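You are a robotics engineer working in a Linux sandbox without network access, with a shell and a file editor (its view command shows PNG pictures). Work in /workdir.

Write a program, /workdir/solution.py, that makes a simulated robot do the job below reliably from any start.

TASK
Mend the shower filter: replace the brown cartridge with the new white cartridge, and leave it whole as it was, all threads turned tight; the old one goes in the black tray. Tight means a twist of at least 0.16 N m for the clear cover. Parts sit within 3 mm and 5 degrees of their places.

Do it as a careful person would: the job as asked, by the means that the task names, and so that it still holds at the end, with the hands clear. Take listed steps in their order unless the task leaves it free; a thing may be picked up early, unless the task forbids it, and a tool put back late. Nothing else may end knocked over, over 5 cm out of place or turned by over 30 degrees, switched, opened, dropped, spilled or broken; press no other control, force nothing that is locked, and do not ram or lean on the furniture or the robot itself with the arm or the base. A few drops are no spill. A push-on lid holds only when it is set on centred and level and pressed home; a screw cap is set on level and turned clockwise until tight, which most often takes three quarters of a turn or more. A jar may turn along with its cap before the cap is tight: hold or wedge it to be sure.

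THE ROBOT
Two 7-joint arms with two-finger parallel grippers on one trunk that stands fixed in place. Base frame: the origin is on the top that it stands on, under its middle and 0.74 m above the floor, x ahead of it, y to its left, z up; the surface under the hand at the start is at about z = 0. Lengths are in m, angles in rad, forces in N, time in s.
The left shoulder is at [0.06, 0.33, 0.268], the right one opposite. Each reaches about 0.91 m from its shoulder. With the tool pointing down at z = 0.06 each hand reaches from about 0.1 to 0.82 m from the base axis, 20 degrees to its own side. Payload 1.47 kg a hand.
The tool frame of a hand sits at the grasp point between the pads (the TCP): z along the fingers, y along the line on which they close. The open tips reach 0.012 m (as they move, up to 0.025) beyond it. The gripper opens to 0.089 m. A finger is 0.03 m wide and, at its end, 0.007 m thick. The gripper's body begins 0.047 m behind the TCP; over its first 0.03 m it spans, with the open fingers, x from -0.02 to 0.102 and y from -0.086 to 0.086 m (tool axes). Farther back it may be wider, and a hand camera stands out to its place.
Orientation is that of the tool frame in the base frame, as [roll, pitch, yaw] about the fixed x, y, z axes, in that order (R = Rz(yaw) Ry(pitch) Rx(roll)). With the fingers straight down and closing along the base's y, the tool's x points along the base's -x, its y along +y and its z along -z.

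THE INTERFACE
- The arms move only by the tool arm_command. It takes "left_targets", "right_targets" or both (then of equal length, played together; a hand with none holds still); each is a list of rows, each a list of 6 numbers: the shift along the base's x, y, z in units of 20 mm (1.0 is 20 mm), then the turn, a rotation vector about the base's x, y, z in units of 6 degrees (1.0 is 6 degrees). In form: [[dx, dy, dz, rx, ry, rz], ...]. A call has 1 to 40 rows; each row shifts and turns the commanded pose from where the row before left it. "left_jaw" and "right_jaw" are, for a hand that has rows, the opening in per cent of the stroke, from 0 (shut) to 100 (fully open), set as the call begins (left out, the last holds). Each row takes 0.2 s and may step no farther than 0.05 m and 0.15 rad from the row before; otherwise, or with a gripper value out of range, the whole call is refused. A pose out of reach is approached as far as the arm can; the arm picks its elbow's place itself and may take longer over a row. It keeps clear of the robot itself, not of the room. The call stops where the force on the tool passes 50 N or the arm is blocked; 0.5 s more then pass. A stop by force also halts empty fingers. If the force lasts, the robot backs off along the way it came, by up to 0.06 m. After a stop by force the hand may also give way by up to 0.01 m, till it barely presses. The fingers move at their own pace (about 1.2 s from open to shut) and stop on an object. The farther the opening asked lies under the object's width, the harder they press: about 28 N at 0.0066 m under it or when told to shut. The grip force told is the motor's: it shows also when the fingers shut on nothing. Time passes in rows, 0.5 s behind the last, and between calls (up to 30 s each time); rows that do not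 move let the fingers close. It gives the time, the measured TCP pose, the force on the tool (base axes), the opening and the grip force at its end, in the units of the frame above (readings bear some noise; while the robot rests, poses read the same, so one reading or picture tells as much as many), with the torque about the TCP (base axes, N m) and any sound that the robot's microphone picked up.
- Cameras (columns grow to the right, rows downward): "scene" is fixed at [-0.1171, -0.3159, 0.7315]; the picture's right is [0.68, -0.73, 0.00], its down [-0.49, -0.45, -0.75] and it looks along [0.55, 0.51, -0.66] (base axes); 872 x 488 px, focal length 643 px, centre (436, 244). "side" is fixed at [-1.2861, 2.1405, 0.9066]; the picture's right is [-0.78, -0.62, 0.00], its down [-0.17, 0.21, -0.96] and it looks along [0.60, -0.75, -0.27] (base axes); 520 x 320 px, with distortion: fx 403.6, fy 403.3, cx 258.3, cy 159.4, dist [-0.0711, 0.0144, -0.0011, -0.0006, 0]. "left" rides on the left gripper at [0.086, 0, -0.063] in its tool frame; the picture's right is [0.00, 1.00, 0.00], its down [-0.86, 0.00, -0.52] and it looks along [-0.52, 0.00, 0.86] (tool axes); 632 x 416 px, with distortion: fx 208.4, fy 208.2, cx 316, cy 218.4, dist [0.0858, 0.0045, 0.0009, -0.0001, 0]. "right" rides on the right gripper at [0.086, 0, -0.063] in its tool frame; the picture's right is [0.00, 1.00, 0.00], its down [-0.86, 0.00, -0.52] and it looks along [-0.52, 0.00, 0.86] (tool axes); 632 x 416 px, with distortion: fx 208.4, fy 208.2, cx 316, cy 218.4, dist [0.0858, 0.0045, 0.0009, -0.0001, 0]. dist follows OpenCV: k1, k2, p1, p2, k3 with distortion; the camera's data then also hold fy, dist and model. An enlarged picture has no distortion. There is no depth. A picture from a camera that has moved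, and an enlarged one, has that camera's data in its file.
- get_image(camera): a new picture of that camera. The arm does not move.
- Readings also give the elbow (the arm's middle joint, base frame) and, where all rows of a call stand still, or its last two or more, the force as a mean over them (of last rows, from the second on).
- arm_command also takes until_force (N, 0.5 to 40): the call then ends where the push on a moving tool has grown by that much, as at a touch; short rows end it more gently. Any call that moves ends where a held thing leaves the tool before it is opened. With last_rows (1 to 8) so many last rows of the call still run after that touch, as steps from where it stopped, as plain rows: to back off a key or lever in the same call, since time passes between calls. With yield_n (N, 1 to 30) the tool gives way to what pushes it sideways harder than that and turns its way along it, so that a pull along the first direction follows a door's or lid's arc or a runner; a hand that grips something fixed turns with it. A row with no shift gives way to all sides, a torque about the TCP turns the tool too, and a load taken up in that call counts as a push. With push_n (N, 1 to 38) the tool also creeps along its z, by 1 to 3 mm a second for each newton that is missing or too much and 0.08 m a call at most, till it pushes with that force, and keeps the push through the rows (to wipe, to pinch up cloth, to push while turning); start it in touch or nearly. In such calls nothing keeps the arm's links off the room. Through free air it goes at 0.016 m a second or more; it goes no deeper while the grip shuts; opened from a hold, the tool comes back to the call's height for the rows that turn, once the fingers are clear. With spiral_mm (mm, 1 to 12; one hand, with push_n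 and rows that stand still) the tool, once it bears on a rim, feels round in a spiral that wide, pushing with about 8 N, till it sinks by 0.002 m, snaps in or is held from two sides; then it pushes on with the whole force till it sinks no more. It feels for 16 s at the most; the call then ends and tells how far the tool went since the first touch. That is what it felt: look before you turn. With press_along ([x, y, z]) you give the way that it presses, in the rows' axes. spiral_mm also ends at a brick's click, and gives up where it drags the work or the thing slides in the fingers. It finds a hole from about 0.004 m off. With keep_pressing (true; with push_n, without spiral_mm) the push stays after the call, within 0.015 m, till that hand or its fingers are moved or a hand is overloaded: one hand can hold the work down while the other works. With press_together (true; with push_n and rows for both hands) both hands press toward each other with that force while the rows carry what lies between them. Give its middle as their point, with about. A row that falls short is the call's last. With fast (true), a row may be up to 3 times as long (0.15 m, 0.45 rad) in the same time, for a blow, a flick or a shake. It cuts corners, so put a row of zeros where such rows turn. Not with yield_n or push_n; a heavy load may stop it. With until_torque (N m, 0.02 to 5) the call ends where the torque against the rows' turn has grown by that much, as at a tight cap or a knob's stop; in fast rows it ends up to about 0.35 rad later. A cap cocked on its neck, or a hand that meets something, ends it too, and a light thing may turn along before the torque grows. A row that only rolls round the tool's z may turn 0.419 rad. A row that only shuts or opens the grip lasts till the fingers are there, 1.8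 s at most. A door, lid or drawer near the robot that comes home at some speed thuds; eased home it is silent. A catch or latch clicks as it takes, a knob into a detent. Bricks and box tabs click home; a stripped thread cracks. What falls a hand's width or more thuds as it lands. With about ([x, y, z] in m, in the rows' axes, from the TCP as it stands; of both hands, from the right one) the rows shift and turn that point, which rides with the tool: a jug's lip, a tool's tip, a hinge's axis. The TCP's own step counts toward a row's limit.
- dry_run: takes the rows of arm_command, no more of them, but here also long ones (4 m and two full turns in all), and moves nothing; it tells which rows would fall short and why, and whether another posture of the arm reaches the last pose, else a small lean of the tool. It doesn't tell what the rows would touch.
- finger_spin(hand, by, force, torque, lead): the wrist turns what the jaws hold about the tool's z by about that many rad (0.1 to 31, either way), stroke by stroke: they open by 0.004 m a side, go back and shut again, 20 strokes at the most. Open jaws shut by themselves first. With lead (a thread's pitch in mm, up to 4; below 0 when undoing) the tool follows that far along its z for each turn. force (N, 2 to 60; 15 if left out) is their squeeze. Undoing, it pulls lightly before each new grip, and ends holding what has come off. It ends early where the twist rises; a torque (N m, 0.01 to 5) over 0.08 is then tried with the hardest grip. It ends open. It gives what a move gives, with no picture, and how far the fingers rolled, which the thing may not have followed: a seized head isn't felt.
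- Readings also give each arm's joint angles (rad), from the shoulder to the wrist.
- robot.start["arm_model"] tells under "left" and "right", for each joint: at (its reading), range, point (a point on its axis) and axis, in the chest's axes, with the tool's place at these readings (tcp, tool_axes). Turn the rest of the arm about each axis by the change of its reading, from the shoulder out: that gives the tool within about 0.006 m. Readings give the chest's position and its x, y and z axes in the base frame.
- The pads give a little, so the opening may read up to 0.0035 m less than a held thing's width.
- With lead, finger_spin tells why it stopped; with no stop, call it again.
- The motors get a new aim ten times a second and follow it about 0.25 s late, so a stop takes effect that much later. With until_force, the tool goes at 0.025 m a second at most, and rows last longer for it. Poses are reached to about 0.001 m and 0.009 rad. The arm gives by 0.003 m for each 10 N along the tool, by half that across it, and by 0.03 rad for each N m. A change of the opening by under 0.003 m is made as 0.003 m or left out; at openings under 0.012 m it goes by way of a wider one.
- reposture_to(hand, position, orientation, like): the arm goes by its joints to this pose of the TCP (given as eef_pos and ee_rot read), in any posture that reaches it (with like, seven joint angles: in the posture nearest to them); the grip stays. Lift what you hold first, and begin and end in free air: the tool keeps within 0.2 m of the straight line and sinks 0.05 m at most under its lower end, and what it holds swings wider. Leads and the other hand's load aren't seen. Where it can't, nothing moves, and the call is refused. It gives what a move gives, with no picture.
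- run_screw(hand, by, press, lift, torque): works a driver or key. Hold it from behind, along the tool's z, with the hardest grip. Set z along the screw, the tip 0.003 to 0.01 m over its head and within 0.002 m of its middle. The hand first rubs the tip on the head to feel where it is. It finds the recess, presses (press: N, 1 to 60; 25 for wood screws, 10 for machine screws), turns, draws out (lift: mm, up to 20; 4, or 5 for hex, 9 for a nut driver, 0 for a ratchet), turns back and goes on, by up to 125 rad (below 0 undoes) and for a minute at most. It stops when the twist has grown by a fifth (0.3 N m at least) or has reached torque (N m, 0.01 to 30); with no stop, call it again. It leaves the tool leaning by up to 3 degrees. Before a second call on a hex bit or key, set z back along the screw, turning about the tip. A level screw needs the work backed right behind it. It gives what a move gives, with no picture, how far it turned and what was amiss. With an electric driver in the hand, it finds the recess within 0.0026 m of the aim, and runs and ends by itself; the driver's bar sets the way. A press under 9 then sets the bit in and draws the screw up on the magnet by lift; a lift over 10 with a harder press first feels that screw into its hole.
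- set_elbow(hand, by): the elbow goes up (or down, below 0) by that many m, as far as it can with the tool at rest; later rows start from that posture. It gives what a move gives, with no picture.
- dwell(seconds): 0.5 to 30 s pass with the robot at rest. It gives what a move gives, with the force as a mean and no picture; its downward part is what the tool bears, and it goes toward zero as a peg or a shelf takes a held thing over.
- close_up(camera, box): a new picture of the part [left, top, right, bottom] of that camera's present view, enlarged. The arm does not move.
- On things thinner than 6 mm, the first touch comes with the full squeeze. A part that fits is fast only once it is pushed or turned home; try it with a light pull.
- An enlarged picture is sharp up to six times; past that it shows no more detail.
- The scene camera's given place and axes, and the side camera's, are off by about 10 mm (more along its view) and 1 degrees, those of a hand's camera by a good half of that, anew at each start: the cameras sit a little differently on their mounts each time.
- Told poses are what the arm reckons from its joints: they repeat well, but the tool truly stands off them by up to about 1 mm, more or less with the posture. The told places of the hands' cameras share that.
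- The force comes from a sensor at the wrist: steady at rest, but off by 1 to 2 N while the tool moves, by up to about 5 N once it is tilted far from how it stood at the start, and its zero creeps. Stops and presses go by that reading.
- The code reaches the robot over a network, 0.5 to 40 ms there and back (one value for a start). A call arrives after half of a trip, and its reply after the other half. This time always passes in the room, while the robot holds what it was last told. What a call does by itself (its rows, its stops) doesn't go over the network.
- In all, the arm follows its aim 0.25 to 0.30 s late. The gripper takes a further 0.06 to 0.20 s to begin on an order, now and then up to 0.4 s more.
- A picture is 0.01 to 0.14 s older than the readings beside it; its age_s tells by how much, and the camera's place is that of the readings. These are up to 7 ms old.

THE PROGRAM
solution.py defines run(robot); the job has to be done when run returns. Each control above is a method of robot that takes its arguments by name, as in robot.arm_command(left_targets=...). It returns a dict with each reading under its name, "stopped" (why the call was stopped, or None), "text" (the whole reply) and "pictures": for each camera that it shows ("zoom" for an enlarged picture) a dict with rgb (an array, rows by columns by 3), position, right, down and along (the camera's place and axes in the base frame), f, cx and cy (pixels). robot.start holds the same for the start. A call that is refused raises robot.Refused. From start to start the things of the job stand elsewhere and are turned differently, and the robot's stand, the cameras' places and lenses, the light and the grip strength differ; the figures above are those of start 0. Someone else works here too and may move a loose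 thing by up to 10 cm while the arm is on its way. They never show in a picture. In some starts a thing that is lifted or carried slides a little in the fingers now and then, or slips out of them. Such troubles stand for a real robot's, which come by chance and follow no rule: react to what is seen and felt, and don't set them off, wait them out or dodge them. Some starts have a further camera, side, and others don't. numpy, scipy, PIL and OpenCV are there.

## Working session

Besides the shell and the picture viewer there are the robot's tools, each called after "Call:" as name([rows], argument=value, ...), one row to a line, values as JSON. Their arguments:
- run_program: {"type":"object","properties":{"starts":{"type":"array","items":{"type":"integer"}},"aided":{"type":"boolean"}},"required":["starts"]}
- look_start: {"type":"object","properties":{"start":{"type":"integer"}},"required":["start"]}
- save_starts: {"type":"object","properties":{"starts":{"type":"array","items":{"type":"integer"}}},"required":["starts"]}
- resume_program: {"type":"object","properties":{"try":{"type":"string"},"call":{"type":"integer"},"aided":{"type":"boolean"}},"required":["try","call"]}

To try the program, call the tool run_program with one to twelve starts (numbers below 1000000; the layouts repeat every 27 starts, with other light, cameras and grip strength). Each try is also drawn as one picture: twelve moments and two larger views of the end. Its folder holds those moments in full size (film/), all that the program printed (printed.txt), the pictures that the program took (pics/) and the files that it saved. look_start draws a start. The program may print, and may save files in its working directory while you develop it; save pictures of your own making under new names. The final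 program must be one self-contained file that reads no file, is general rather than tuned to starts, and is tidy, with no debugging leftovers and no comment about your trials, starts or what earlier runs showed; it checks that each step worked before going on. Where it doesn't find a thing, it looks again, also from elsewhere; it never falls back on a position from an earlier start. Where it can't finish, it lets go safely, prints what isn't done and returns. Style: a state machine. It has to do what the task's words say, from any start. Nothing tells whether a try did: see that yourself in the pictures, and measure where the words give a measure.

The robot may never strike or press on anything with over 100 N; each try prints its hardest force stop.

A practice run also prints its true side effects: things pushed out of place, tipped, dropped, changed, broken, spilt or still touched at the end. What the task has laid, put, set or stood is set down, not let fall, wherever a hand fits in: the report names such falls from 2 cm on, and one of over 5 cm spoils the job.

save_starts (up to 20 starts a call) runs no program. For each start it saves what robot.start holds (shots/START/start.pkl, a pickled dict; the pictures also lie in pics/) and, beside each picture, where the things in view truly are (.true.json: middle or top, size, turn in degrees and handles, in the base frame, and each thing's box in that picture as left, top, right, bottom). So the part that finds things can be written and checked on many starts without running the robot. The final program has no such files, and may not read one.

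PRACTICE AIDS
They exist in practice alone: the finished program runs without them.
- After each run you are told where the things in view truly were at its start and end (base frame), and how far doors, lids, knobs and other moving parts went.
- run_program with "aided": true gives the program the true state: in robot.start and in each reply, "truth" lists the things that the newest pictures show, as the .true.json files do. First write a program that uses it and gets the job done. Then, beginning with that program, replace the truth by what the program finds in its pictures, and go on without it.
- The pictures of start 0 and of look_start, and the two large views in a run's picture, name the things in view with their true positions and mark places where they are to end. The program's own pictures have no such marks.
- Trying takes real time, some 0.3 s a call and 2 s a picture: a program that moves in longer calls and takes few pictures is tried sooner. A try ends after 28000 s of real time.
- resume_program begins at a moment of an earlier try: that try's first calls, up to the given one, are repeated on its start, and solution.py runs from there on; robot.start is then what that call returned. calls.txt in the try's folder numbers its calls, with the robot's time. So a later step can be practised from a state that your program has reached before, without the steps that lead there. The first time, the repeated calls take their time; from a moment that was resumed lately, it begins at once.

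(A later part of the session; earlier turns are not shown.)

```bash
cd /workdir/dev && cat build.sh && cat src/debug.py && wc -l src/*.py && cat rs.py
```

```text
#!/bin/bash
# build.sh stub|debug|final
cd /workdir/dev/src
case $1 in
 stub) cat p1.py stub.py p3.py debug.py;;
 debug) cat p1.py p2a.py p2b.py p3.py debug.py;;
 final) cat p1.py p2a.py p2b.py p3.py;;
esac > /workdir/solution.py
python3 -m pyflakes /workdir/solution.py 2>/dev/null; python3 -c "import ast;ast.parse(open('/workdir/solution.py').read())"; wc -l /workdir/solution.py


# ---- development only
import pickle, sys, time, traceback
np.set_printoptions(precision=4, suppress=True, linewidth=220)
NAMES={BODY:'shower filter body',OLD:'brown cartridge',NEW:'white cartridge',SIEVE:'steel sieve',SEAL:'red seal',COVER:'clear cover',SCRAP:'black tray',SPARES:'spares tray',LEAFLET:'shower filter leaflet'}
TRUTH={}; RECORD=[]
INJECT={OLD:.15,NEW:.3,SIEVE:.08,SEAL:.04,COVER:.1}; MAXDROPS=3; SEED=8; LATE=False; STAGE=False
def true_thing(k):
    t=TRUTH[NAMES[k]]; c=np.array(t['centre'])
    if k in PARTS: return Thing(k,c-Z*PARTS[k].height/2)
    return Thing(k,at_height(c,0),turn(Z,t['yaw']*DEG))
class Proxy:
    def __init__(s,robot): s._r=robot; s.start=robot.start; s.Refused=robot.Refused; s.n=0; s.job=None; s.drops=[]; s.rng=np.random.default_rng(SEED+int(1e5*abs(sum(robot.start['left_eef_pos'])))); s.see(robot.start)
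    def see(s,r):
        for t in r.get('truth') or []:
            if 'centre' in t and t['name'] in NAMES.values():
                o=TRUTH.get(t['name'])
                if o and (norm(np.array(o['centre'])-t['centre'])>0.0025 or abs(o['tilt']-t['tilt'])>1 or (abs(o['yaw']-t['yaw'])>2 and t['name'] in (NAMES[BODY],NAMES[SCRAP],NAMES[SPARES],NAMES[LEAFLET]))): print('      T',t['name'],t['centre'],t['yaw'],t['tilt'])
                TRUTH[t['name']]=t
    def inject(s,who):
        arm=s.job.arm
        if not (INJECT and arm.load) or arm.carried().bottom<(0.03 if LATE else 0.115) or LATE and not s.job.discarded: return
        if s.rng.random()<INJECT.get(arm.load.kind,0) and s.drops.count(arm.load.kind)<1 and len(s.drops)<MAXDROPS:
            s.drops.append(arm.load.kind); print('INJECTED drop',arm.load.kind,'/'.join(who),arm.carried().foot)
            for jaw in (min(100,100*(arm.opening+0.02)/STROKE),0): s._r.arm_command(**{arm.side+'_targets':[[0]*6],arm.side+'_jaw':jaw}); s.n+=1
    def __getattr__(s,name):
        def call(**kw):
            s.n+=1
            who=[f.name for f in traceback.extract_stack()[:-1] if f.name not in('run','call','rows','<module>','<lambda>','<genexpr>','take','main','traced','_run_code','_run_module_as_main')]; full=who; who=who[-4:]
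            if name in('arm_command','reposture_to'): s.inject(full)
            try: r=getattr(s._r,name)(**kw)
            except s.Refused as e: s.n-=1; print('  REFUSED',name,e,kw.get('like')); raise
            J=s.job
            if name in('get_image','close_up'):
                s.see(r); p=dict(next(iter(r['pictures'].values()))); p['rgb']=cv2.imencode('.png',p['rgb'])[1]
                arm=next(a for a in J.arms if a.side==kw['camera'])
                RECORD.append(dict(n=s.n,who=[w for w in full if w!='look'],zoom=name=='close_up',side=arm.side,pic=p,truth={k:TRUTH.get(v) for k,v in NAMES.items()},
                    readings={k:v for k,v in arm.readings.items() if k.startswith(('left_','right_'))},stack=list(J.stack),part=J.part,mount=arm.mount.copy(),
                    load=arm.load and (arm.load.kind,arm.load.foot,arm.load.axes),things={k:(t.foot.copy(),t.axes.copy()) for k,t in J.things.items()}))
                print('  #%d'%s.n,'/'.join(who),name)
                return r
            side=kw.get('hand') or ('left' if 'left_targets' in kw else 'right'); g=lambda k:np.array(r[side+'_'+k])
            extra={k:(str(v)[11:18]+str(v)[28:60] if k=='stopped' else str(v)[:90]) for k,v in r.items() if not (k.startswith(('left_','right_','stopped in')) or k in('text','truth','pictures','clock','chest position','chest axes','stops so far') or 'allow a turn' in k) and v is not None}
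            if 'like' in kw and np.abs(g('joint angles')-kw['like']).max()>0.1: extra['unlike']=np.round(g('joint angles')-kw['like'],2)
            print('  #%d'%s.n,'/'.join(who),side[0],'t',r['clock'],g('eef_pos'),'F',g('force'),'Mz',g('moment')[2],'w',g('grip_width'),g('finger_force'),'q',np.round(g('joint angles'),1),extra or '')
            return r
        return call
def run(robot):
    OUT=sys.stdout; sys.stdout=LOG=open('log.txt','w',buffering=1)
    p=Proxy(robot); d=None
    if robot.start['clock']>0:
        here=np.r_[robot.start['left_eef_pos'],robot.start['right_eef_pos']]; INJECT.clear()
        d=min(pickle.load(open('/workdir/dev/resume.pkl','rb')).values(),key=lambda d:norm(d['here']-here)); p.start={**d['start'],**robot.start}
    p.job=job=Job(p)
    if d:
        job.things.update({k:Thing(k,*v) for k,v in d['things'].items()}); job.stack+=d['stack']; job.part=job.lost=d['part']; job.survey=lambda:State.DECIDE
        job.arm=job.worker=next(a for a in job.arms if a.side==d['side']); job.discarded=job.scrapped()
        for a in job.arms: a.mount=d['mounts'][a.side]; a.calibrated=a.mount.any()
    if STAGE:
        kind=(COVER,NEW,OLD,COVER,NEW)[p.rng.integers(100)%5]; d0=job.decide; todo=[1]
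        def staged():
            arm=job.arm
            if not (todo and arm.load and arm.load.kind==kind): return d0()
            todo.clear(); L=job.things[LEAFLET]; job.part=kind; print('STAGING',kind)
            spots=[L.foot+L.axes@(x,SHEET_FOOT[1]-y,0) for x in np.arange(-.16,.17,.04) for y in (.06,.08)]
            opts=[(s,bearing(L.axes[:,0])+h) for s in spots for h in (0,np.pi)]
            plan=job.planner.travel(arm,job.planner.plans(arm,[place_poses(arm.load,s,h,True) for s,h in opts],rolls=48,touching=[kind],bias=[-100*job.room_at(s-.06*L.axes[:,1]) for s,h in opts]))
            job.set_down(opts[plan.option][0]); w0=job.way_out; job.way_out=lambda n:L.axes[:,1]
            try:
                while L.distance(job.things[kind].middle)>PARTS[kind].radius+.004 and job.draws<4: job.draw()
            finally: job.way_out=w0; job.draws=0; print('STAGED',L.distance(job.things[kind].middle)-PARTS[kind].radius)
            raise Lost(job.things[kind],'is staged')
        job.decide=staged
    for st in State:
        n=st.name.lower()
        if hasattr(job,n) and n!='decide':
            def wrapit(f,n):
                def traced(): print('STATE',n,job.part,job.arm.side,'cpu %.0f'%time.process_time()); return f()
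                return traced
            setattr(job,n,wrapit(getattr(job,n),n))
    def err(t):
        if NAMES[t.kind] not in TRUTH: return t.foot
        T=TRUTH[NAMES[t.kind]]; c=np.array(T['centre'])
        if t.kind in PARTS: return '%s e%s tilt %.0f/%s'%(t.kind[:5],np.round(1000*(t.middle-c),1),t.tilt/DEG,T['tilt'])
        return '%s e%s yaw %.0f'%(t.kind[:5],np.round(1000*(t.foot-c)[:2],1),wrap(2*(bearing(t.axes[:,0])-T['yaw']*DEG))/2/DEG)
    def spy(obj,n,show):
        f=getattr(obj,n)
        def traced(*a,**k): r=f(*a,**k); print('      V',n,*show(r,*a,**k)); return r
        setattr(obj,n,traced)
    S=job.scene; FIT=[]; m0=View.match
    def m1(*a,**k): r=m0(*a,**k); FIT.append(round(r[1],2)); return r
    View.match=m1
    spy(S,'sight',lambda r,*a,**k:('fit %.2f'%r.fit,err(r.group[0]),err(r.group[-1]) if len(r.group)>1 else ''))
    spy(S,'inspect',lambda r,arm:('fit',*FIT[-2:],err(arm.carried()),'load',arm.load.foot,arm.load.axes[:,2]))
    spy(S,'discover',lambda r,v:(r,*[err(t) for k,t in S.things.items() if k not in S.stack]))
    spy(S,'calibrate',lambda r,arm,s:(arm.mount,err(S.things[BODY])))
    s0=sift
    def s1(*a,**k): r=s0(*a,**k); print('      V sift',len(a[2]),*['%.2f'%x[0] for x in r],err(r[0][1][0])); return r
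    globals()['sift']=s1
    try: job.run()
    except Exception: traceback.print_exc(file=sys.stdout)
    pickle.dump(dict(start={k:v for k,v in robot.start.items() if k!='pictures'},record=RECORD),open('record.pkl','wb'))
    print('.\n'*0,end=''); LOG.close(); sys.stdout=OUT; print(*[l for l in open('log.txt') if not l.startswith((' ','STATE')) ][-14:],sep='',end='')
    print('SUMMARY calls',p.n,'pictures',len(RECORD),'setbacks',{(k[0].name,k[1]):v for k,v in job.setbacks.items() if v},'cpu %.0f'%time.process_time())
   105 src/debug.py
    17 src/exp.py
   570 src/p1.py
   327 src/p2a.py
   302 src/p2b.py
   770 src/p3.py
    39 src/stub.py
  2130 total
# rs.py RUN:CALL ...  store the job's state at these get_image calls
import pickle,sys,os,numpy as np
D=pickle.load(open('resume.pkl','rb')) if os.path.exists('resume.pkl') else {}
for a in sys.argv[1:]:
    run,n=a.split(':'); R=pickle.load(open(f'/workdir/runs/{run}/record.pkl','rb')); rs=[r for r in R['record'] if r['n']<=int(n)]; r=rs[-1]
    D[a]=dict(here=np.r_[r['readings']['left_eef_pos'],r['readings']['right_eef_pos']],start=R['start'],things=r['things'],stack=r['stack'],side=r['side'],part=r['part'],mounts={x['side']:x['mount'] for x in rs})
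pickle.dump(D,open('resume.pkl','wb'))
```

```bash
cd /workdir/dev && cat src/p3.py | head -520
```

```text
# --------------------------------------------------------------------- job

ORDER = (NEW, SIEVE, SEAL, COVER)
PUSH_FITS = {NEW: 22, SEAL: 8}  # the push that the grip gives them; the finger tips do the rest
HOLDS = {SEAL: (0.066, 0.040), OLD: (0.054, 0.049)}  # height and width of what the helper grips
PULLED_LIKE = {SEAL: SEAL, OLD: OLD, NEW: OLD}       # either cartridge is pulled by its stem
HEADINGS = np.arange(-180, 180, 10) * DEG
CRUISE = 0.15             # height at which fingers and loads pass over all parts
REACH = 0.65              # how far from under its shoulder a hand works from above
LOOKOUT = 0.36            # height at which the hands pass over the leaflet
LOOKOUTS = [(0.27, 0.2, 0), (0.45, 0.2, 180), (0.36, 0.3, -90), (0.36, 0.12, -135),
            (0.52, 0.3, -120), (0.22, 0.3, -45)]  # x, y and heading of the left hand
PLACING_LEANS = -76 * DEG, 52 * DEG  # at which the hand can stand a part on the table
LAYING_LEANS = -70 * DEG, 42 * DEG   # and at which it can lay one down
DRAWN = 0.022             # how far one stroke of the finger tips moves a part
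COVER_OPENING = 0.08
THREAD = 3 * 2 * np.pi    # turn of the cover from free to seated
THREAD_RISE = 0.009
THREAD_DRAG = 0.13        # the most that the thread's friction adds to the twist under a firm push
HEAVY = 2.5               # more than any part weighs, and less than the filter's body
TIGHT, AIMED_TWIST = 0.16, 0.21
FIRM_PUSH, LIGHT_PUSH = 36, 10  # the table's friction under these holds the body still


class State(Enum):
    SURVEY = auto()
    DECIDE = auto()
    CALIBRATE = auto()
    LOOSEN = auto()
    UNSCREW = auto()
    PULL = auto()
    PICK = auto()
    DRAW = auto()
    PARK = auto()
    DISCARD = auto()
    FIT = auto()
    PRESS = auto()
    SCREW = auto()
    TIGHTEN = auto()
    CHECK = auto()
    RECOVER = auto()
    SEARCH = auto()
    FINISH = auto()
    DONE = auto()


def grip_poses(thing, heading, lean=0.0, cant=0.0, like=None):
    """Tool poses over a part, with the part lifted, and at the part.

    The hand may be canted about the part's axis, and may grip it like another kind.
    """
    part, axis = PARTS[like or thing.kind], thing.axes[:, 2]
    axes, up = turn(axis, cant) @ hand_axes(heading, lean), turn(axis, cant) @ Z
    athwart = axes[:, 2] - (axes[:, 2] @ axis) * axis
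    tips = thing.foot + axis * min(part.grip_at + 0.015 * norm(athwart), part.height - 0.006) + 0.004 * athwart
    tcp = tips - axes[:, 2] * tip_reach(part.grip_width)
    return [(tcp + rise, axes) for rise in (up * max(CRUISE - tips[2], 0.04), Z * (CRUISE - thing.bottom), 0)]


def grip_angles(thing):
    """The headings, leans and cants of the hand at which a loose part may be gripped."""
    leans = (0, -10, 10) if thing.kind in (SIEVE, SEAL) else (0, -10, 10, -20, 20, -35)
    leans = leans if thing.tilt < 0.1 else range(-55, 30, 5)
    if np.sin(thing.tilt) < 0.1:
        return np.array(list(product(range(-180, 180, 10), leans, [0]))) * DEG
    return np.array(list(product((0, 180), leans, (0, -15, 15) if thing.fallen else [0]))) * DEG + X * thing.pointing


def grip_styles(thing):
    """Like which kinds a loose part may be gripped, each with the opening for it.

    A fallen cartridge is taken by its stem like the old one, or by its drum like the new one.
    """
    likes = (OLD, NEW) if thing.fallen and thing.kind in (OLD, NEW) else [thing.kind]
    return [(like, PARTS[like].grip_width + (0.014 if thing.fallen else 0.022)) for like in likes]


def righting_lean(axis):
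    """The lean of the hand that turns an axis, given in tool axes, upward."""
    return np.arctan2(-axis[0], -axis[2])


def can_right(lean):
    """Whether a part that needs this lean can be set down so nearly upright that it stands."""
    return abs(lean - np.clip(lean, *PLACING_LEANS)) < 15 * DEG


def place_poses(load, spot, heading, lying=False):
    """Tool poses that hold a load beside a spot, over it and on it: upright, or else lying."""
    lean = righting_lean(load.axes[:, 2])
    upright = can_right(lean) and not lying
    flat = min(wrap(lean - np.pi / 2), wrap(lean + np.pi / 2), key=lambda flat: abs(flat - np.mean(LAYING_LEANS)))
    axes = hand_axes(heading, np.clip(lean, *PLACING_LEANS) if upright else np.clip(flat, *LAYING_LEANS))
    held, over = load.moved(0, axes), at_height(spot, CRUISE)
    base = at_height(held.foot if upright else held.middle, held.bottom)
    return [(point - base, axes) for point in (over + 0.025 * turn(Z, heading) @ X, over, spot)]


def hold_poses(foot, kind, heading, dip):
    """The helper's way in from the side to what it grips while a part is pulled."""
    height, width = HOLDS[kind]
    axes = hand_axes(heading, dip - np.pi / 2)
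    tcp = at_height(foot, height) + axes[:, 2] * (0.008 - tip_reach(width))
    aside = tcp - 0.05 * axes[:, 2]
    return [(aside + 0.1 * Z - 0.04 * axes[:, 2], axes), (aside, axes), (tcp, axes)]


def turn_from_seat(cover):
    """How far a cover is undone, going by its height."""
    return THREAD * min((cover.foot[2] - PARTS[COVER].seat) / THREAD_RISE, 1)


class Job:
    """The state machine; each state is the method of its name and returns the next state."""

    def __init__(self, robot):
        readings = dict(robot.start)
        self.arms = [Arm(robot, side, readings) for side in ("left", "right")]
        self.arm, self.worker = self.arms[0], None
        self.scene = Scene(self.arms)
        self.things, self.stack = self.scene.things, self.scene.stack
        self.planner = Planner(self.arms, self.things)
        self.part = None     # the part in work
        self.lost = None     # the thing to search for
        self.seated = True   # whether the top part of the stack is known to be home
        self.afresh = False  # whether the part in work is to be put down and taken anew
        self.twist = 0.0     # with which the cover was tightened
        self.draws = 0       # how often a part was drawn toward the open
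        self.discarded = self.checked = False
        self.setbacks = Counter()

    def run(self):
        state = State.SURVEY
        while state is not State.DONE:
            try:
                state = getattr(self, state.name.lower())()
            except (Stuck, self.arm.robot.Refused) as trouble:
                print(f"{state.name.lower()}: {trouble}")
                state = self.set_back(state, trouble)
        print(self.report())

    def set_back(self, state, trouble):
        if state is State.FINISH:
            return State.DONE
        self.setbacks[state, self.part] += 1
        count = self.setbacks[state, self.part]
        if isinstance(trouble, Lost):
            self.lost, self.afresh = trouble.thing.kind, False
            self.things[self.lost] = trouble.thing
        elif isinstance(trouble, NoWay):
            self.worker = self.helper if self.worker and count % 2 == 0 else self.worker
            self.afresh |= state is State.DISCARD
        elif state in (State.PICK, State.PULL) and count == 3 and not self.arm.load:
            self.lost, self.afresh = self.part, False
            self.unmount(self.part)
        elif state in (State.FIT, State.PRESS, State.SCREW):
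            self.afresh = count % 2 == 0
        return State.RECOVER if count <= (1 if state in (State.SURVEY, State.SEARCH) else 5) else State.FINISH

    def report(self):
        if self.checked:
            return f"Done: the cartridge is replaced and the cover tightened with at least {self.twist:.2f} N m."
        left = [f"the {name} is not fitted" for name in ORDER if name not in self.stack or NEW not in self.stack]
        left += [] if self.scrapped() else [f"the {OLD} is not in the {SCRAP}"]
        left += [] if self.twist >= TIGHT else [f"the {COVER} is not tightened"]
        return "Not done: " + "; ".join(left or ["the result is not confirmed"]) + "."

    def scrapped(self):
        return OLD in self.things and OLD not in self.stack and self.things[SCRAP].covers(self.things[OLD].middle)

    def astray(self, name):
        """Whether a loose part has to be moved before the work goes on."""
        thing = self.things[name]
        if name == OLD:  # one that has fallen into its tray is still set down there properly
            return not self.scrapped() or not self.discarded and self.setbacks[State.PICK, OLD] < 2
        gap = self.things[BODY].distance(at_height(thing.middle, 0.02)) - PARTS[name].radius
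        return thing.fallen or gap < 0.012 or self.things[SCRAP].covers(thing.middle)

    # States.

    def survey(self):
        """Find the things from above and share out the work between the hands."""
        for arm in self.arms:
            arm.rise(max(LOOKOUT - arm.tcp[2], 0.0))
        views = []
        for x, y, heading in LOOKOUTS:
            for arm in self.arms:
                with suppress(NoWay):
                    self.look_from(arm, np.array([x, y * arm.outward, LOOKOUT]), heading * DEG * arm.outward)
                views.append(self.scene.look(arm))
            missing = self.scene.discover(views) if len(views) > 2 else BODY
            if not missing:
                self.arm = self.worker = min(self.arms, key=lambda arm: norm(self.things[NEW].foot - arm.shoulder))
                self.stand_by(self.helper)
                return State.DECIDE
        raise Stuck(f"the {missing} is nowhere to be seen")

    def decide(self):
        """Choose the next step, its part and its hand from where the parts are."""
        if self.lost:
            return State.SEARCH
        wanted = ORDER[min(len(self.stack), 3)]
        if self.arm.load:
            self.part = self.arm.load.kind
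            if self.part == OLD:
                return State.DISCARD if self.reaches(self.arm, SCRAP) and not self.afresh else State.PARK
            ready = self.part == wanted and self.scrapped() and self.arm is self.worker and not self.afresh
            return State.FIT if ready else State.PARK
        strays = [name for name in (*ORDER, OLD) if name not in self.stack and self.astray(name)]
        if strays:
            self.part, state = strays[0], State.PICK
        elif OLD in self.stack or self.afresh and not self.seated:
            self.part = self.stack[-1]
            state = {COVER: State.LOOSEN if self.seated else State.UNSCREW, SIEVE: State.PICK}.get(self.part, State.PULL)
        elif not self.seated:
            self.part = self.stack[-1]
            state = State.SCREW if self.part == COVER else State.PRESS
        else:
            self.part = wanted
            state = State.PICK if wanted not in self.stack else State.TIGHTEN if self.twist < TIGHT else State.CHECK
        self.use(self.hand_for(self.part))
        if not self.arm.calibrated:
            return State.CALIBRATE
        return State.DRAW if state is State.PICK and self.draws < 10 and self.way_out(self.part).any() else state

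    def calibrate(self):
        """Find how the camera sits on the hand by viewing the filter from three sides."""
        arm, sightings = self.arm, []
        inward, turns = bearing(arm.shoulder - self.things[BODY].foot), np.linspace(-0.6, 0.6, 5)
        for side in np.array([2.0, 0, -2.0]) * np.copysign(1, wrap(arm.heading - inward)):
            options = [[(at_height(self.things[BODY].foot, 0.17), hand_axes(inward + side + by))] for by in turns]
            with suppress(NoWay):
                self.planner.travel(arm, self.planner.plans(arm, options, rolls=1, bias=5 * np.abs(turns), gap=0.015))
                sightings.append(self.scene.locate(arm, BODY))
        if len(sightings) < 2:
            raise NoWay("the hand cannot get round the filter")
        self.scene.calibrate(arm, sightings)
        return State.DECIDE

    def loosen(self):
        """Break the cover loose while pressing the filter onto the table."""
        arm = self.arm
        self.clamp_cover(self.sweep()[0])
        for step in range(12):
            arm.spin(5 * DEG, 0.045, push_n=FIRM_PUSH, keep_pressing=True)
            if step >= 3 and -arm.twist < 0.15:
                arm.ease()
                return State.UNSCREW
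        arm.ease()
        arm.spin(-60 * DEG, 0.1)
        raise Stuck("the filter turns along with its cover")

    def unscrew(self):
        """Turn the cover until it lifts off without the filter's weight."""
        arm, (low, high) = self.arm, self.sweep()
        if not self.seated:
            self.take_cover(low)
        undone = turn_from_seat(self.things[COVER])
        while undone < 2 * THREAD:
            self.regrip(low, undone)
            arm.spin(high - low, push_n=LIGHT_PUSH)
            arm.ease()
            undone += high - low
            if undone > THREAD + 1.0:
                standing = arm.tcp
                arm.rise(0.008, pace=0.004)
                arm.rest(3)
                if arm.weight < HEAVY:
                    self.scene.shift(BODY, at_height(standing - self.things[BODY].foot, 0))
                    self.things[COVER].foot = at_height(arm.tcp, PARTS[COVER].seat + THREAD_RISE + 0.008)
                    self.lift(COVER)
                    return State.DECIDE
                arm.feel(standing - 0.004 * Z, 3.0, pace=0.002)
        raise Stuck("the cover does not come off")

    def pull(self):
        """Pull the top part out of its push fit while the helper holds what is under it."""
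        arm, helper, name, like = self.arm, self.helper, self.part, PULLED_LIKE[self.part]
        for _ in range(3):
            planned = self.things[BODY].foot
            heading, dip, lean = self.team_up(name)
            if norm(self.scene.locate(arm, name).group[0].foot - planned) < 0.012:
                break
            self.stand_by(helper)
        else:
            raise Stuck("the filter does not stay in one place")
        helper.jaw(HOLDS[like][1] + 0.022)
        for tcp, axes in hold_poses(self.things[BODY].foot, like, heading, dip)[1:]:
            if not helper.feel(tcp, 6.0, axes):
                raise Stuck("the helper meets something on its way")
        helper.grip(HOLDS[like][1], BODY)
        sighting = self.scene.sight(arm, self.scene.group(name))
        if sighting.fit > CLEAR:
            self.scene.note(sighting.group)
        arm.spread(PARTS[like].grip_width + 0.022)
        self.grasp(name, heading, lean, like=like)
        self.lift(name, helped=True)
        self.withdraw(helper)
        return State.DECIDE

    def pick(self):
        """Take up a loose part."""
        name, thing = self.part, self.things[self.part]
        styles = [style for style in grip_styles(thing) if self.can_grip(thing, *style)] or grip_styles(thing)
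        like, opening = styles[self.setbacks[State.PICK, name] % len(styles)]
        angles = grip_angles(thing)

        def grips():
            return angles + X * (self.things[name].pointing - thing.pointing) * (np.sin(thing.tilt) > 0.1)

        # The fingers should be as nearly along the part's axis as there is room for.
        slants = np.array([righting_lean(thing.axes[:, 2] @ hand_axes(heading, lean)) for heading, lean, _ in angles])
        index = self.approach(name, lambda: [grip_poses(self.things[name], *grip, like) for grip in grips()], opening,
                              bias=8 * (np.abs(slants) + ~can_right(slants)) + 3 * (angles[:, 2] != 0),
                              rolls=48 if np.sin(thing.tilt) > 0.1 else 12)
        self.afresh |= thing.fallen and name != OLD
        self.grasp(name, *grips()[index], like)
        self.lift(name)
        return State.DECIDE

    def draw(self):
        """Roll or slide a low part into the open with the finger tips, so that there is room to grip it."""
        arm, name, way = self.arm, self.part, self.way_out(self.part)
        self.draws += 1
        rolls = abs(np.cross(self.things[name].axes[:, 2], way)[2]) > 0.7
        starts = list(product((-0.008, 0, 0.008), bearing(way) + HEADINGS[::18 if rolls else 9]))

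        def poses(ahead, heading):
            thing = self.things[name]
            tips = at_height(thing.foot + thing.axes[:, 2] * min(PARTS[name].height, DRUM) / 2 + ahead * way, 0)
            return [(tips + Z * (height + tip_reach(0.012)), hand_axes(heading)) for height in (CRUISE, thing.top)]

        ahead, heading = starts[self.approach(name, lambda: [poses(*start) for start in starts], 0.012,
                                              bias=[500 * abs(start[0] + 0.008 * rolls) for start in starts])]
        over, (tcp, _) = poses(ahead, heading)
        arm.settle(*over)
        if arm.feel(tcp - 0.012 * Z, 3.0):
            raise Lost(self.things[name], "is not under the fingers")
        shift = way * (DRAWN - rolls * (ahead + 0.008))  # a rolling part goes half as far as the fingers
        arm.glide(arm.tcp + shift * (1 + rolls), pace=0.003, push_n=4)
        self.back_off(arm)
        self.scene.shift(name, shift)
        self.view_from_above(name)
        return State.DECIDE

    def park(self):
        """Put the held part on a free spot near the filter."""
        for _ in range(3):
            plans, spots = self.parking()
            plan = self.planner.travel(self.arm, plans)
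            self.scene.review(self.arm)
            if self.room_at(spots[plan.option]) > -0.01:
                self.set_down(spots[plan.option])
                return State.DECIDE
        raise Stuck(f"there is no room for the {self.part}")

    def discard(self):
        """Put the old cartridge in the black tray."""
        self.view_from_above(SCRAP)
        spot, ways = self.things[SCRAP].foot + Z * TRAY_FLOOR, list(product(HEADINGS, (False, True)))
        self.go_over(SCRAP, [place_poses(self.arm.load, spot, *way) for way in ways], bias=[20 * lying for _, lying in ways])
        self.set_down(spot)
        self.discarded = True
        return State.DECIDE

    def fit(self):
        """Lower the held part onto the filter until it is engaged."""
        arm, name, part = self.arm, self.part, PARTS[self.part]

        def poses(height, heading):
            return place_poses(arm.load, at_height(self.scene.carrier(name).axis_at(part.mouth), height), heading)

        heading = HEADINGS[self.approach(BODY, lambda: [poses(part.seat, h) for h in HEADINGS])]
        self.scene.inspect(arm)
        arm.settle(*poses(part.mouth + 0.008, heading)[-1], within=0.0005)
        home = poses(part.seat, heading)[-1][0]
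        engaged = {COVER: part.seat + THREAD_RISE + 0.002, SEAL: part.mouth + 0.002}.get(name, part.mouth - 0.003)
        arm.feel(home, 3.0, pace=0.002)
        if arm.carried().foot[2] > engaged:
            arm.rest(4, push_n=LIGHT_PUSH, spiral_mm=4, press_along=[0, 0, -1])
            arm.ease()
        if arm.carried().foot[2] < engaged:
            arm.bear(home[2], PUSH_FITS.get(name, 4))
            arm.ease()
        self.scene.inspect(arm)
        height = arm.carried().foot[2]
        if height > engaged:
            raise Stuck(f"the {name} does not go on")
        self.release()
        self.scene.mount(name, {SIEVE: part.seat, COVER: part.seat + THREAD_RISE}.get(name, height))
        self.seated = False
        return State.DECIDE

    def press(self):
        """Press the top part home with the finger tips and check its height."""
        name = self.part
        self.approach(name, lambda: [grip_poses(self.things[name], h) for h in HEADINGS],
                      bias=np.abs(wrap(HEADINGS - self.arm.heading - self.setbacks[State.PRESS, name] * np.pi / 2)))
        self.touch_top(name, firmly=name in PUSH_FITS)
        return State.DECIDE

    def screw(self):
        """Turn the cover down until the twist rises at the end of its thread."""
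        arm, (low, high) = self.arm, self.sweep()
        self.take_cover(high)
        undone = turn_from_seat(self.things[COVER])
        for _ in range(25):
            stopped = not arm.spin(low - high, push_n=LIGHT_PUSH, until_torque=0.07)
            arm.ease()
            undone -= (high - low) / 2 - wrap(arm.heading - (low + high) / 2)
            if undone < (1.0 if stopped else -THREAD / 2):
                break
            self.regrip(high, undone)
        self.let_cover_go()
        self.touch_top(COVER)
        return State.DECIDE

    def tighten(self):
        """Turn the seated cover until the wrist has twice felt the aimed twist."""
        arm, (low, high) = self.arm, self.sweep()
        self.clamp_cover(min(high, (low + high) / 2 + 0.7))
        place, twists = arm.tcp, [0.0, 0.0]
        while len(twists) < 22 and twists[-2] < AIMED_TWIST:
            step = np.r_[at_height(place - arm.tcp, 0), -0.07 * Z] / 2
            arm.rows([step, step, np.zeros(6)], push_n=FIRM_PUSH, keep_pressing=True)
            twists = sorted([*twists, arm.twist - THREAD_DRAG])
        arm.ease()
        self.let_cover_go()
        self.twist, self.seated = twists[-2], twists[-2] > 0
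        if self.twist < TIGHT:
            raise Stuck("the cover does not get tight")
        return State.DECIDE

    def check(self):
        """See that the old cartridge is in its tray and the filter stands closed."""
        for name in (OLD, BODY):
            self.use(self.worker if name == BODY else self.hand_for(name))
            self.view_from_above(name)
        self.checked = self.scrapped()
        return State.FINISH if self.checked else State.DECIDE

    def recover(self):
        """Get both hands free and up after a setback."""
        self.back_off(self.arm)
        if not self.worker:
            return State.SURVEY
        self.withdraw(self.planner.other(self.arm))
        return State.DECIDE

    def search(self):
        """Look for a lost thing from its last place, and then from farther and farther round it."""
        name, last = self.lost, self.things[self.lost]
        places = [(last.middle, self.arm.heading + by) for by in (0, 2)]
        places += [(spot, 2.0 * i) for i, spot in enumerate(sorted(grid(WORKPLACE[0], (0.22, 0.44), 0.21),
                                                                   key=lambda spot: norm(spot - last.middle)))]
        rounds = []
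        for spot, heading in places:
            for by in (0, 2.1, 4.2):  # what one view shows is checked from two more sides
                with suppress(NoWay):
                    self.use(self.arm if norm((spot - self.arm.shoulder)[:2]) < REACH else self.planner.other(self.arm))
                    self.look_from(self.arm, at_height(spot, 0.22), heading + by, or_higher=(0.07, 0.14))
                    self.arm.spread(self.arm.opening if self.arm.load else STROKE)
                    rounds.append(self.scene.seek(self.arm, name))
                    if by == 0 and not rounds[-1]:
                        break
                    spot = rounds[-1][0].thing.middle if by == 0 else spot
            if self.scene.conclude(rounds, needed=1 if self.setbacks[State.SEARCH, self.part] else 2):
                self.lost, self.seated = None, self.seated and name not in self.stack
                return State.DECIDE
        raise Stuck(f"the {name} is nowhere to be seen")

    def finish(self):
        """Put down what is held and take the hands away."""
        self.back_off(self.arm)
        with suppress(Stuck):
            self.withdraw(self.planner.other(self.arm))
            if self.arm.load:
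                self.park()
        if self.arm.load:
            self.arm.feel(at_height(self.arm.tcp, 0))
            self.release()
        self.stand_by(self.arm)
        return State.DONE

    # Choices.

    @property
    def helper(self):
        return self.planner.other(self.worker)

    def reaches(self, arm, *names):
        return all(norm((self.things[name].foot - arm.shoulder)[:2]) < REACH for name in names)

    def hand_for(self, name):
        if name in self.stack:
            return self.worker
        if name == OLD and self.reaches(self.helper, OLD, SCRAP) and not self.reaches(self.worker, SCRAP):
            return self.helper
        return self.worker if self.reaches(self.worker, name) else self.helper

    def sweep(self):
        """The widest range of headings through which the worker can turn on the cover."""
        cover = Thing(COVER, at_height(self.things[BODY].foot, 0.02))
        headings = bearing(self.arm.shoulder - cover.foot) + np.linspace(-2.7, 2.7, 37)
        plans = self.planner.plans(self.arm, [grip_poses(cover, h)[::2] for h in headings], rolls=1,
                                   opening=COVER_OPENING, touching=self.scene.names(BODY), gap=0.012)
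        clear = np.unique([plan.option for plan in plans])
        run = max(np.split(clear, np.flatnonzero(np.diff(clear) > 1) + 1), key=len)
        if len(run) < 8:
            raise NoWay("there is no room to turn the cover")
        return headings[run[0]], headings[run[-1]]

    def team_plans(self, name):
        """Ways, best first, in which the helper holds the filter and the worker grips a part on it."""
        home, touching, like, teams = self.things[BODY].foot, self.scene.names(BODY), PULLED_LIKE[name], []
        sides = np.array(list(product(range(-180, 180, 5), (12, 17, 22)))) * DEG
        leans = np.array([0, 6, 11, 16]) * DEG
        over_tray = bearing(self.things[SCRAP].foot - home)
```

```bash
cd /workdir/dev && sed -n 520,770p src/p3.py
```

```text
        over_tray = bearing(self.things[SCRAP].foot - home)
        worker, helper = self.worker.unloaded(), self.helper.unloaded()
        holds = self.planner.plans(helper, [hold_poses(home, like, *side) for side in sides], rolls=48,
                                   bias=[abs(wrap(heading - over_tray)) + 5 * dip for heading, dip in sides],
                                   other_q=np.zeros(7), opening=HOLDS[like][1] + 0.022, touching=touching)
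        for hold in takewhile(lambda _: len(teams) < 40, holds):
            options = [grip_poses(self.things[name], sides[hold.option][0], lean, like=like) for lean in leans]
            grips = self.planner.plans(worker, options, bias=10 * leans, other_q=hold.postures[[0, 2, 2]],
                                       opening=PARTS[like].grip_width + 0.022, touching=touching)
            teams += [(sides[hold.option], hold, leans[grip.option], grip) for grip in grips[:1]]
        if not teams:
            raise NoWay("the hands cannot both get at the filter")
        return sorted(teams, key=lambda team: team[1].cost + team[3].cost)

    def room_at(self, spot):
        """By how much a spot has more room than a part and the hand that takes it need."""
        wanted = {LEAFLET: 0.06, SCRAP: 0.04, SPARES: 0.04, SIEVE: 0.055, SEAL: 0.055, BODY: 0.06}
        room = []
        for name, thing in self.things.items():
            gap = thing.distance(at_height(spot, max(thing.middle[2], 0.01)))
            if name in TRAYS:
                gap = (np.abs((spot - thing.foot) @ thing.axes)[:2] - TRAYS[name][:2]).max()
                gap = abs(gap + TRAY_WALL / 2) if name == SPARES else gap
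            room.append(gap - wanted.get(name, 0.085))
        return min(room)

    def can_grip(self, thing, like, opening):
        options = [grip_poses(thing, *grip, like) for grip in grip_angles(thing)[::2]]
        return bool(self.planner.plans(self.arm, options, opening=opening, touching=self.scene.names(thing.kind)))

    def way_out(self, name):
        """The first direction of the shortest way to a place where a low part can be gripped; zero for none."""
        thing, places = self.things[name], [(0 * X, 0 * X)]
        points = np.maximum(thing.foot + skin(name) @ thing.axes.T, (-np.inf, -np.inf, 2 * TRAY_FLOOR))

        def gap(shift):
            return min(0.002, *(other.distance(points + shift).min() for other in self.things.values() if other is not thing))

        for shift, first in places if thing.top < 0.08 and self.scene.level(thing) else ():
            if any(self.can_grip(thing.moved(shift), *style) for style in grip_styles(thing)):
                return first
            for way in turn(Z, thing.pointing + HEADINGS[::9]) @ X:
                further = shift + DRAWN * way
                if norm(further) < 0.08 and gap(further) > gap(0) - 0.002 and all(norm(further - s) > 0.01 for s, _ in places):
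                    places.append((further, first if first.any() else way))
        return 0 * X

    def parking(self):
        """Plans to stand the load on free spots that leave the helper's way open, and their spots."""
        arm, other, home = self.arm, self.planner.other(self.arm), self.things[BODY].foot
        hull = cv2.convexHull(np.float32(self.planner.landmarks()[:, :2] * 1000))
        spots = [home + (x, y, 0) for x, y in product(np.arange(-0.3, 0.31, 0.02), repeat=2)]
        spots = [at_height(s, self.scene.floor(s)) for s in spots
                 if cv2.pointPolygonTest(hull, tuple(s[:2] * 1000), True) > 10 and self.room_at(s) > 0]
        taker = other if self.part == OLD else self.worker
        spots = [s for s in spots if norm((s - taker.shoulder)[:2]) < REACH - 0.03]
        cost = np.array([20 * norm(s - home) - 60 * min(self.room_at(s), 0.02) - 40 * min(norm(s), 0.22) for s in spots])
        for name in set(HOLDS) & set(self.stack):
            middles, radii, _ = self.helper.unloaded().balls(self.team_plans(name)[0][1].postures, STROKE)
            cost += [15 * ((Thing(self.part, s).distance(middles) - radii).min() < 0.03) for s in spots]
        options = [(cost[i], spots[i], h) for i in np.argsort(cost)[:60] for h in HEADINGS[::3]]
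        if not options:
            raise NoWay(f"there is no room for the {self.part}")
        cost, spots, _ = zip(*options)
        context = {"touching": [self.part], "opening": max(arm.opening, PARTS[self.part].grip_width) + 0.022}
        for lying in (False, True):
            poses, bias = [place_poses(arm.load, spot, heading, lying) for _, spot, heading in options], np.array(cost)
            placed = [arm.load.moved(*run[-1]) for run in poses]
            if placed[0].fallen:  # it should lie so that it can be taken at a slant and stood up
                grips = [grip_poses(thing, thing.pointing, -45 * DEG) for thing in placed]
                bias[[plan.option for plan in self.planner.plans(arm.unloaded(), grips, gap=0.015, **context)]] -= 10
            plans = self.planner.plans(arm, poses, bias=bias, **context)
            if plans:
                break
        return plans, spots

    # Moves that the states share.

    def use(self, arm):
        if arm is not self.arm:
            self.stand_by(self.arm)
            self.arm = arm

    def look_from(self, arm, tcp, heading, or_higher=()):
        ways = list(product(np.linspace(-0.9, 0.9, 7), (0, *or_higher)))
        options = [[(tcp + Z * rise, hand_axes(heading + by))] for by, rise in ways]
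        self.planner.travel(arm, self.planner.plans(arm, options, bias=np.abs(ways) @ (5, 40), gap=0.015))

    def view_from_above(self, name):
        arm, tcp = self.arm, at_height(self.things[name].middle, CRUISE + 0.025)
        if arm.load:  # it would hide what is right under the hand
            aside = turn(Z, arm.heading) @ Y
            tcp += 0.07 * Z + aside * np.copysign(0.13, aside @ (arm.shoulder - tcp))
        self.look_from(arm, tcp, arm.heading, or_higher=(0.1, 0.2))
        self.scene.locate(arm, name)

    def team_up(self, name):
        """Bring both hands near a mounted part; tell their heading, the helper's dip and the worker's lean."""
        teams = self.team_plans(name)
        for (heading, dip), hold, lean, grip in teams[7 * self.setbacks[State.PULL, name] % len(teams)::4]:
            with suppress(NoWay):
                self.planner.travel(self.worker, [grip])
                self.planner.travel(self.helper, [hold])
                return heading, dip, lean
        raise NoWay("the hands cannot both get at the filter")

    def stand_by(self, arm):
        tcp = at_height(arm.shoulder + (0.27, 0.15 * arm.outward, 0), LOOKOUT + 0.02)
        if norm(arm.tcp - tcp) > 0.01:
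            self.look_from(arm, tcp, -arm.outward * np.pi / 2)

    def back_off(self, arm):
        """Let go of what is not carried, and rise over all parts."""
        arm.ease()
        if not arm.load and arm.read("finger_force") > 5:
            arm.jaw(arm.opening + 0.018)
        lowest = arm.carried().bottom if arm.load else arm.tcp[2] - 0.025
        if lowest < CRUISE - 0.005:
            arm.rise(CRUISE - lowest, pace=0.01)

    def withdraw(self, arm):
        """Let go of the filter, if the hand is at it, and leave the way it came."""
        if arm.tcp[2] < CRUISE:
            arm.jaw(max(arm.opening, 0.07))
            arm.glide(arm.tcp - 0.05 * arm.axes[:, 2], pace=0.01)
            arm.glide(arm.tcp + 0.1 * Z - 0.04 * arm.axes[:, 2])
        self.stand_by(arm)

    def go_over(self, name, options, opening=None, **choice):
        """Go over a thing by one of the options; tell which it was."""
        arm, touching = self.arm, self.scene.names(name)
        plans = self.planner.plans(arm, options, opening=opening, touching=touching, **choice)
        if not plans:  # then the hand may brush other parts, as little as it can
            plans = self.planner.plans(arm, options, opening=opening, touching=[*touching, *TURNED], **choice)
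            plans.sort(key=lambda p: p.cost - 1000 * self.planner.clearance(arm, p.postures, opening, touching).min())
        plan = self.planner.travel(arm, plans)
        arm.spread(opening or arm.opening)
        return plan.option

    def approach(self, name, options, opening=None, **choice):
        """Go over a thing until it is seen there; options makes the options for where it is now."""
        for _ in range(4):
            planned = self.things[name].middle
            option = self.go_over(name, options(), opening, **choice)
            self.scene.locate(self.arm, name)
            if norm(self.things[name].middle - planned) < 0.012:
                return option
        raise Stuck(f"the {name} does not stay in one place")

    def grasp(self, name, heading, lean=0.0, cant=0.0, like=None, deeper=0.0):
        arm, width = self.arm, PARTS[like or name].grip_width
        over, _, (tcp, axes) = grip_poses(self.things[name], heading, lean, cant, like)
        arm.settle(*over)
        if not arm.feel(tcp - deeper * Z, axes=axes):
            raise Stuck(f"the fingers meet something over the {name}")
        arm.grip(width, name)

    def unmount(self, name):
        if name in self.stack:
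            self.stack.remove(name)
            self.seated = True

    def lift(self, name, helped=False):
        """Raise the gripped part over all others, also if it slides down in the fingers."""
        arm, start, thing = self.arm, self.arm.tcp, self.things.pop(name)
        free = PARTS[name].mouth + 0.005 - thing.foot[2] if name in self.stack else 0.015
        self.unmount(name)
        arm.take(thing)
        arm.rise(free, pace=0.004)
        if arm.weight > HEAVY and not helped:
            arm.feel(start)
            self.release()
            self.stack.append(name)
            self.seated, self.afresh = False, True
            raise Stuck(f"the {name} brings the filter along")
        arm.rise(CRUISE - arm.carried().bottom, pace=0.015)
        self.scene.inspect(arm)
        self.back_off(arm)

    def release(self):
        arm, thing = self.arm, self.arm.carried()
        self.things[thing.kind], arm.load = thing, None
        arm.jaw(max(arm.opening, PARTS[thing.kind].grip_width) + 0.014)
        arm.rise(CRUISE + 0.025 - arm.tcp[2], pace=0.015)

    def set_down(self, spot):
        arm, name = self.arm, self.part
        self.scene.inspect(arm)
        _, over, (tcp, axes) = place_poses(arm.load, spot, arm.heading, lying=arm.carried().tilt > 1)
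        arm.settle(*over)
        arm.feel(tcp + 0.012 * Z)
        arm.feel(tcp - 0.04 * Z, 3.0, pace=0.002)
        if norm(arm.tcp - tcp) > 0.033:
            raise Stuck(f"the {name} does not come to rest on its spot")
        self.release()
        self.afresh = False
        if not self.things[name].fallen:
            self.things[name] = Thing(name, spot)
        self.view_from_above(name)

    def touch_top(self, name, firmly=False):
        """Press on the top part of the stack, astride the stem, and feel whether it is down on its seat."""
        arm, part, thing = self.arm, PARTS[name], self.things[name]
        top = part.seat + (DRUM if name == NEW else part.height) + tip_reach(0.018)
        arm.jaw(0.018)
        arm.settle(at_height(thing.foot + thing.axes[:, 2] * part.height, CRUISE + 0.025), hand_axes(arm.heading), 0.001)
        arm.feel(at_height(arm.tcp, top - 0.006), pace=0.003)
        if firmly:
            arm.bear(top - 0.006, FIRM_PUSH)
            arm.ease()
            arm.rise(0.004)
            arm.feel(at_height(arm.tcp, top - 0.006), pace=0.002)
        proud = arm.tcp[2] - top
        arm.rise(CRUISE + 0.025 - arm.tcp[2])
        if proud < -0.004:
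            self.unmount(name)
            raise Lost(thing, "is not on the filter")
        self.seated = proud < 0.002
        self.things[name] = Thing(name, thing.axis_at(part.seat + (0 if self.seated else proud)), thing.axes)
        if not self.seated:
            raise Stuck(f"the {name} stands {proud * 1000:.0f} mm over its seat")

    def take_cover(self, heading, deeper=0.0):
        self.approach(COVER, lambda: [grip_poses(self.things[COVER], heading)], COVER_OPENING)
        self.grasp(COVER, heading, deeper=deeper)

    def clamp_cover(self, heading):
        """Take the cover deep in the hand and press on it."""
        self.take_cover(heading, deeper=0.015)
        self.arm.bear(self.arm.tcp[2] - 0.02, FIRM_PUSH - 8)
        self.arm.rest(3, push_n=FIRM_PUSH, keep_pressing=True)

    def regrip(self, heading, undone):
        """Swing the open hand back round the partly undone cover."""
        arm = self.arm
        inward = bearing(arm.shoulder - arm.tcp)
        cover = Thing(COVER, at_height(arm.tcp, PARTS[COVER].seat + THREAD_RISE * np.clip(undone / THREAD, 0, 1)))
        arm.jaw(0.076)
        arm.glide(*grip_poses(cover, arm.heading)[-1], pace=0.01)
        arm.spin(wrap(heading - inward) - wrap(arm.heading - inward))
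        arm.settle(*grip_poses(cover, heading)[-1])
        arm.grip(PARTS[COVER].grip_width, COVER)

    def let_cover_go(self):
        self.scene.shift(BODY, at_height(self.arm.tcp - self.things[COVER].foot, 0))
        self.arm.jaw(0.076)
        self.arm.rise(CRUISE + 0.025 - self.arm.tcp[2])


def run(robot):
    Job(robot).run()
```

```bash
cd /workdir/dev && python3 rs.py 054_start5482:189 && ./build.sh debug && sed -n 185,193p ../runs/054_start5482/calls.txt | cut -c1-160
```

```text
2074 /workdir/solution.py
185 318.6 s reposture_to
186 319.7 s arm_command
187 320.6 s reposture_to
188 322.3 s arm_command
189 322.3 s get_image
190 334.7 s reposture_to
191 334.7 s get_image
192 335.4 s close_up
193 337.4 s close_up
```

Call:
resume_program(try="054_start5482", call=189, aided=true)

```text
start 5482: the program ran to its end; ended at 846 s after 418 calls; force stops 0; side effects: none; picture: runs/055_start5482/film.png
truly, at the start (base frame, m): shower filter body middle [0.551, -0.084, 0.024], turned 95.0 degrees; white cartridge middle [0.465, -0.217, 0.054], turned 91.0 degrees; steel sieve middle [0.551, -0.084, 0.087], turned 95.0 degrees; red seal middle [0.551, -0.084, 0.097], turned 95.0 degrees; clear cover middle [0.551, -0.084, 0.078], turned 95.0 degrees; brown cartridge middle [0.551, -0.084, 0.061], turned 95.0 degrees; black tray top [0.458, 0.118, 0.005], turned 50.0 degrees; spares tray middle [0.436, -0.263, 0.008], turned 91.0 degrees; shower filter leaflet middle [0.188, 0.018, 0.133], turned 91.0 degrees; black tray middle [0.458, 0.118, 0.011], turned 50.0 degrees
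truly, at the end (base frame, m): shower filter body middle [0.56, -0.081, 0.024], turned 103.0 degrees; white cartridge middle [0.561, -0.081, 0.061], turned 90.0 degrees; steel sieve middle [0.561, -0.081, 0.087], turned 164.0 degrees; red seal middle [0.561, -0.081, 0.097], turned -138.0 degrees; clear cover middle [0.56, -0.081, 0.078], turned -137.0 degrees; brown cartridge middle [0.461, 0.119, 0.054], turned 135.0 degrees; black tray top [0.458, 0.118, 0.005], turned 50.0 degrees; toy boat middle [0.5, -0.6, 0.018], turned 160.0 degrees; spares tray middle [0.436, -0.263, 0.008], turned 91.0 degrees
pick: the brown cartridge brings the filter along
pick: the right hand has no proper grip on the cover
Done: the cartridge is replaced and the cover tightened with at least 0.23 N m.
SUMMARY calls 418 pictures 129 setbacks {('PICK', 'brown cartridge'): 1, ('PICK', 'cover'): 1} cpu 71
```

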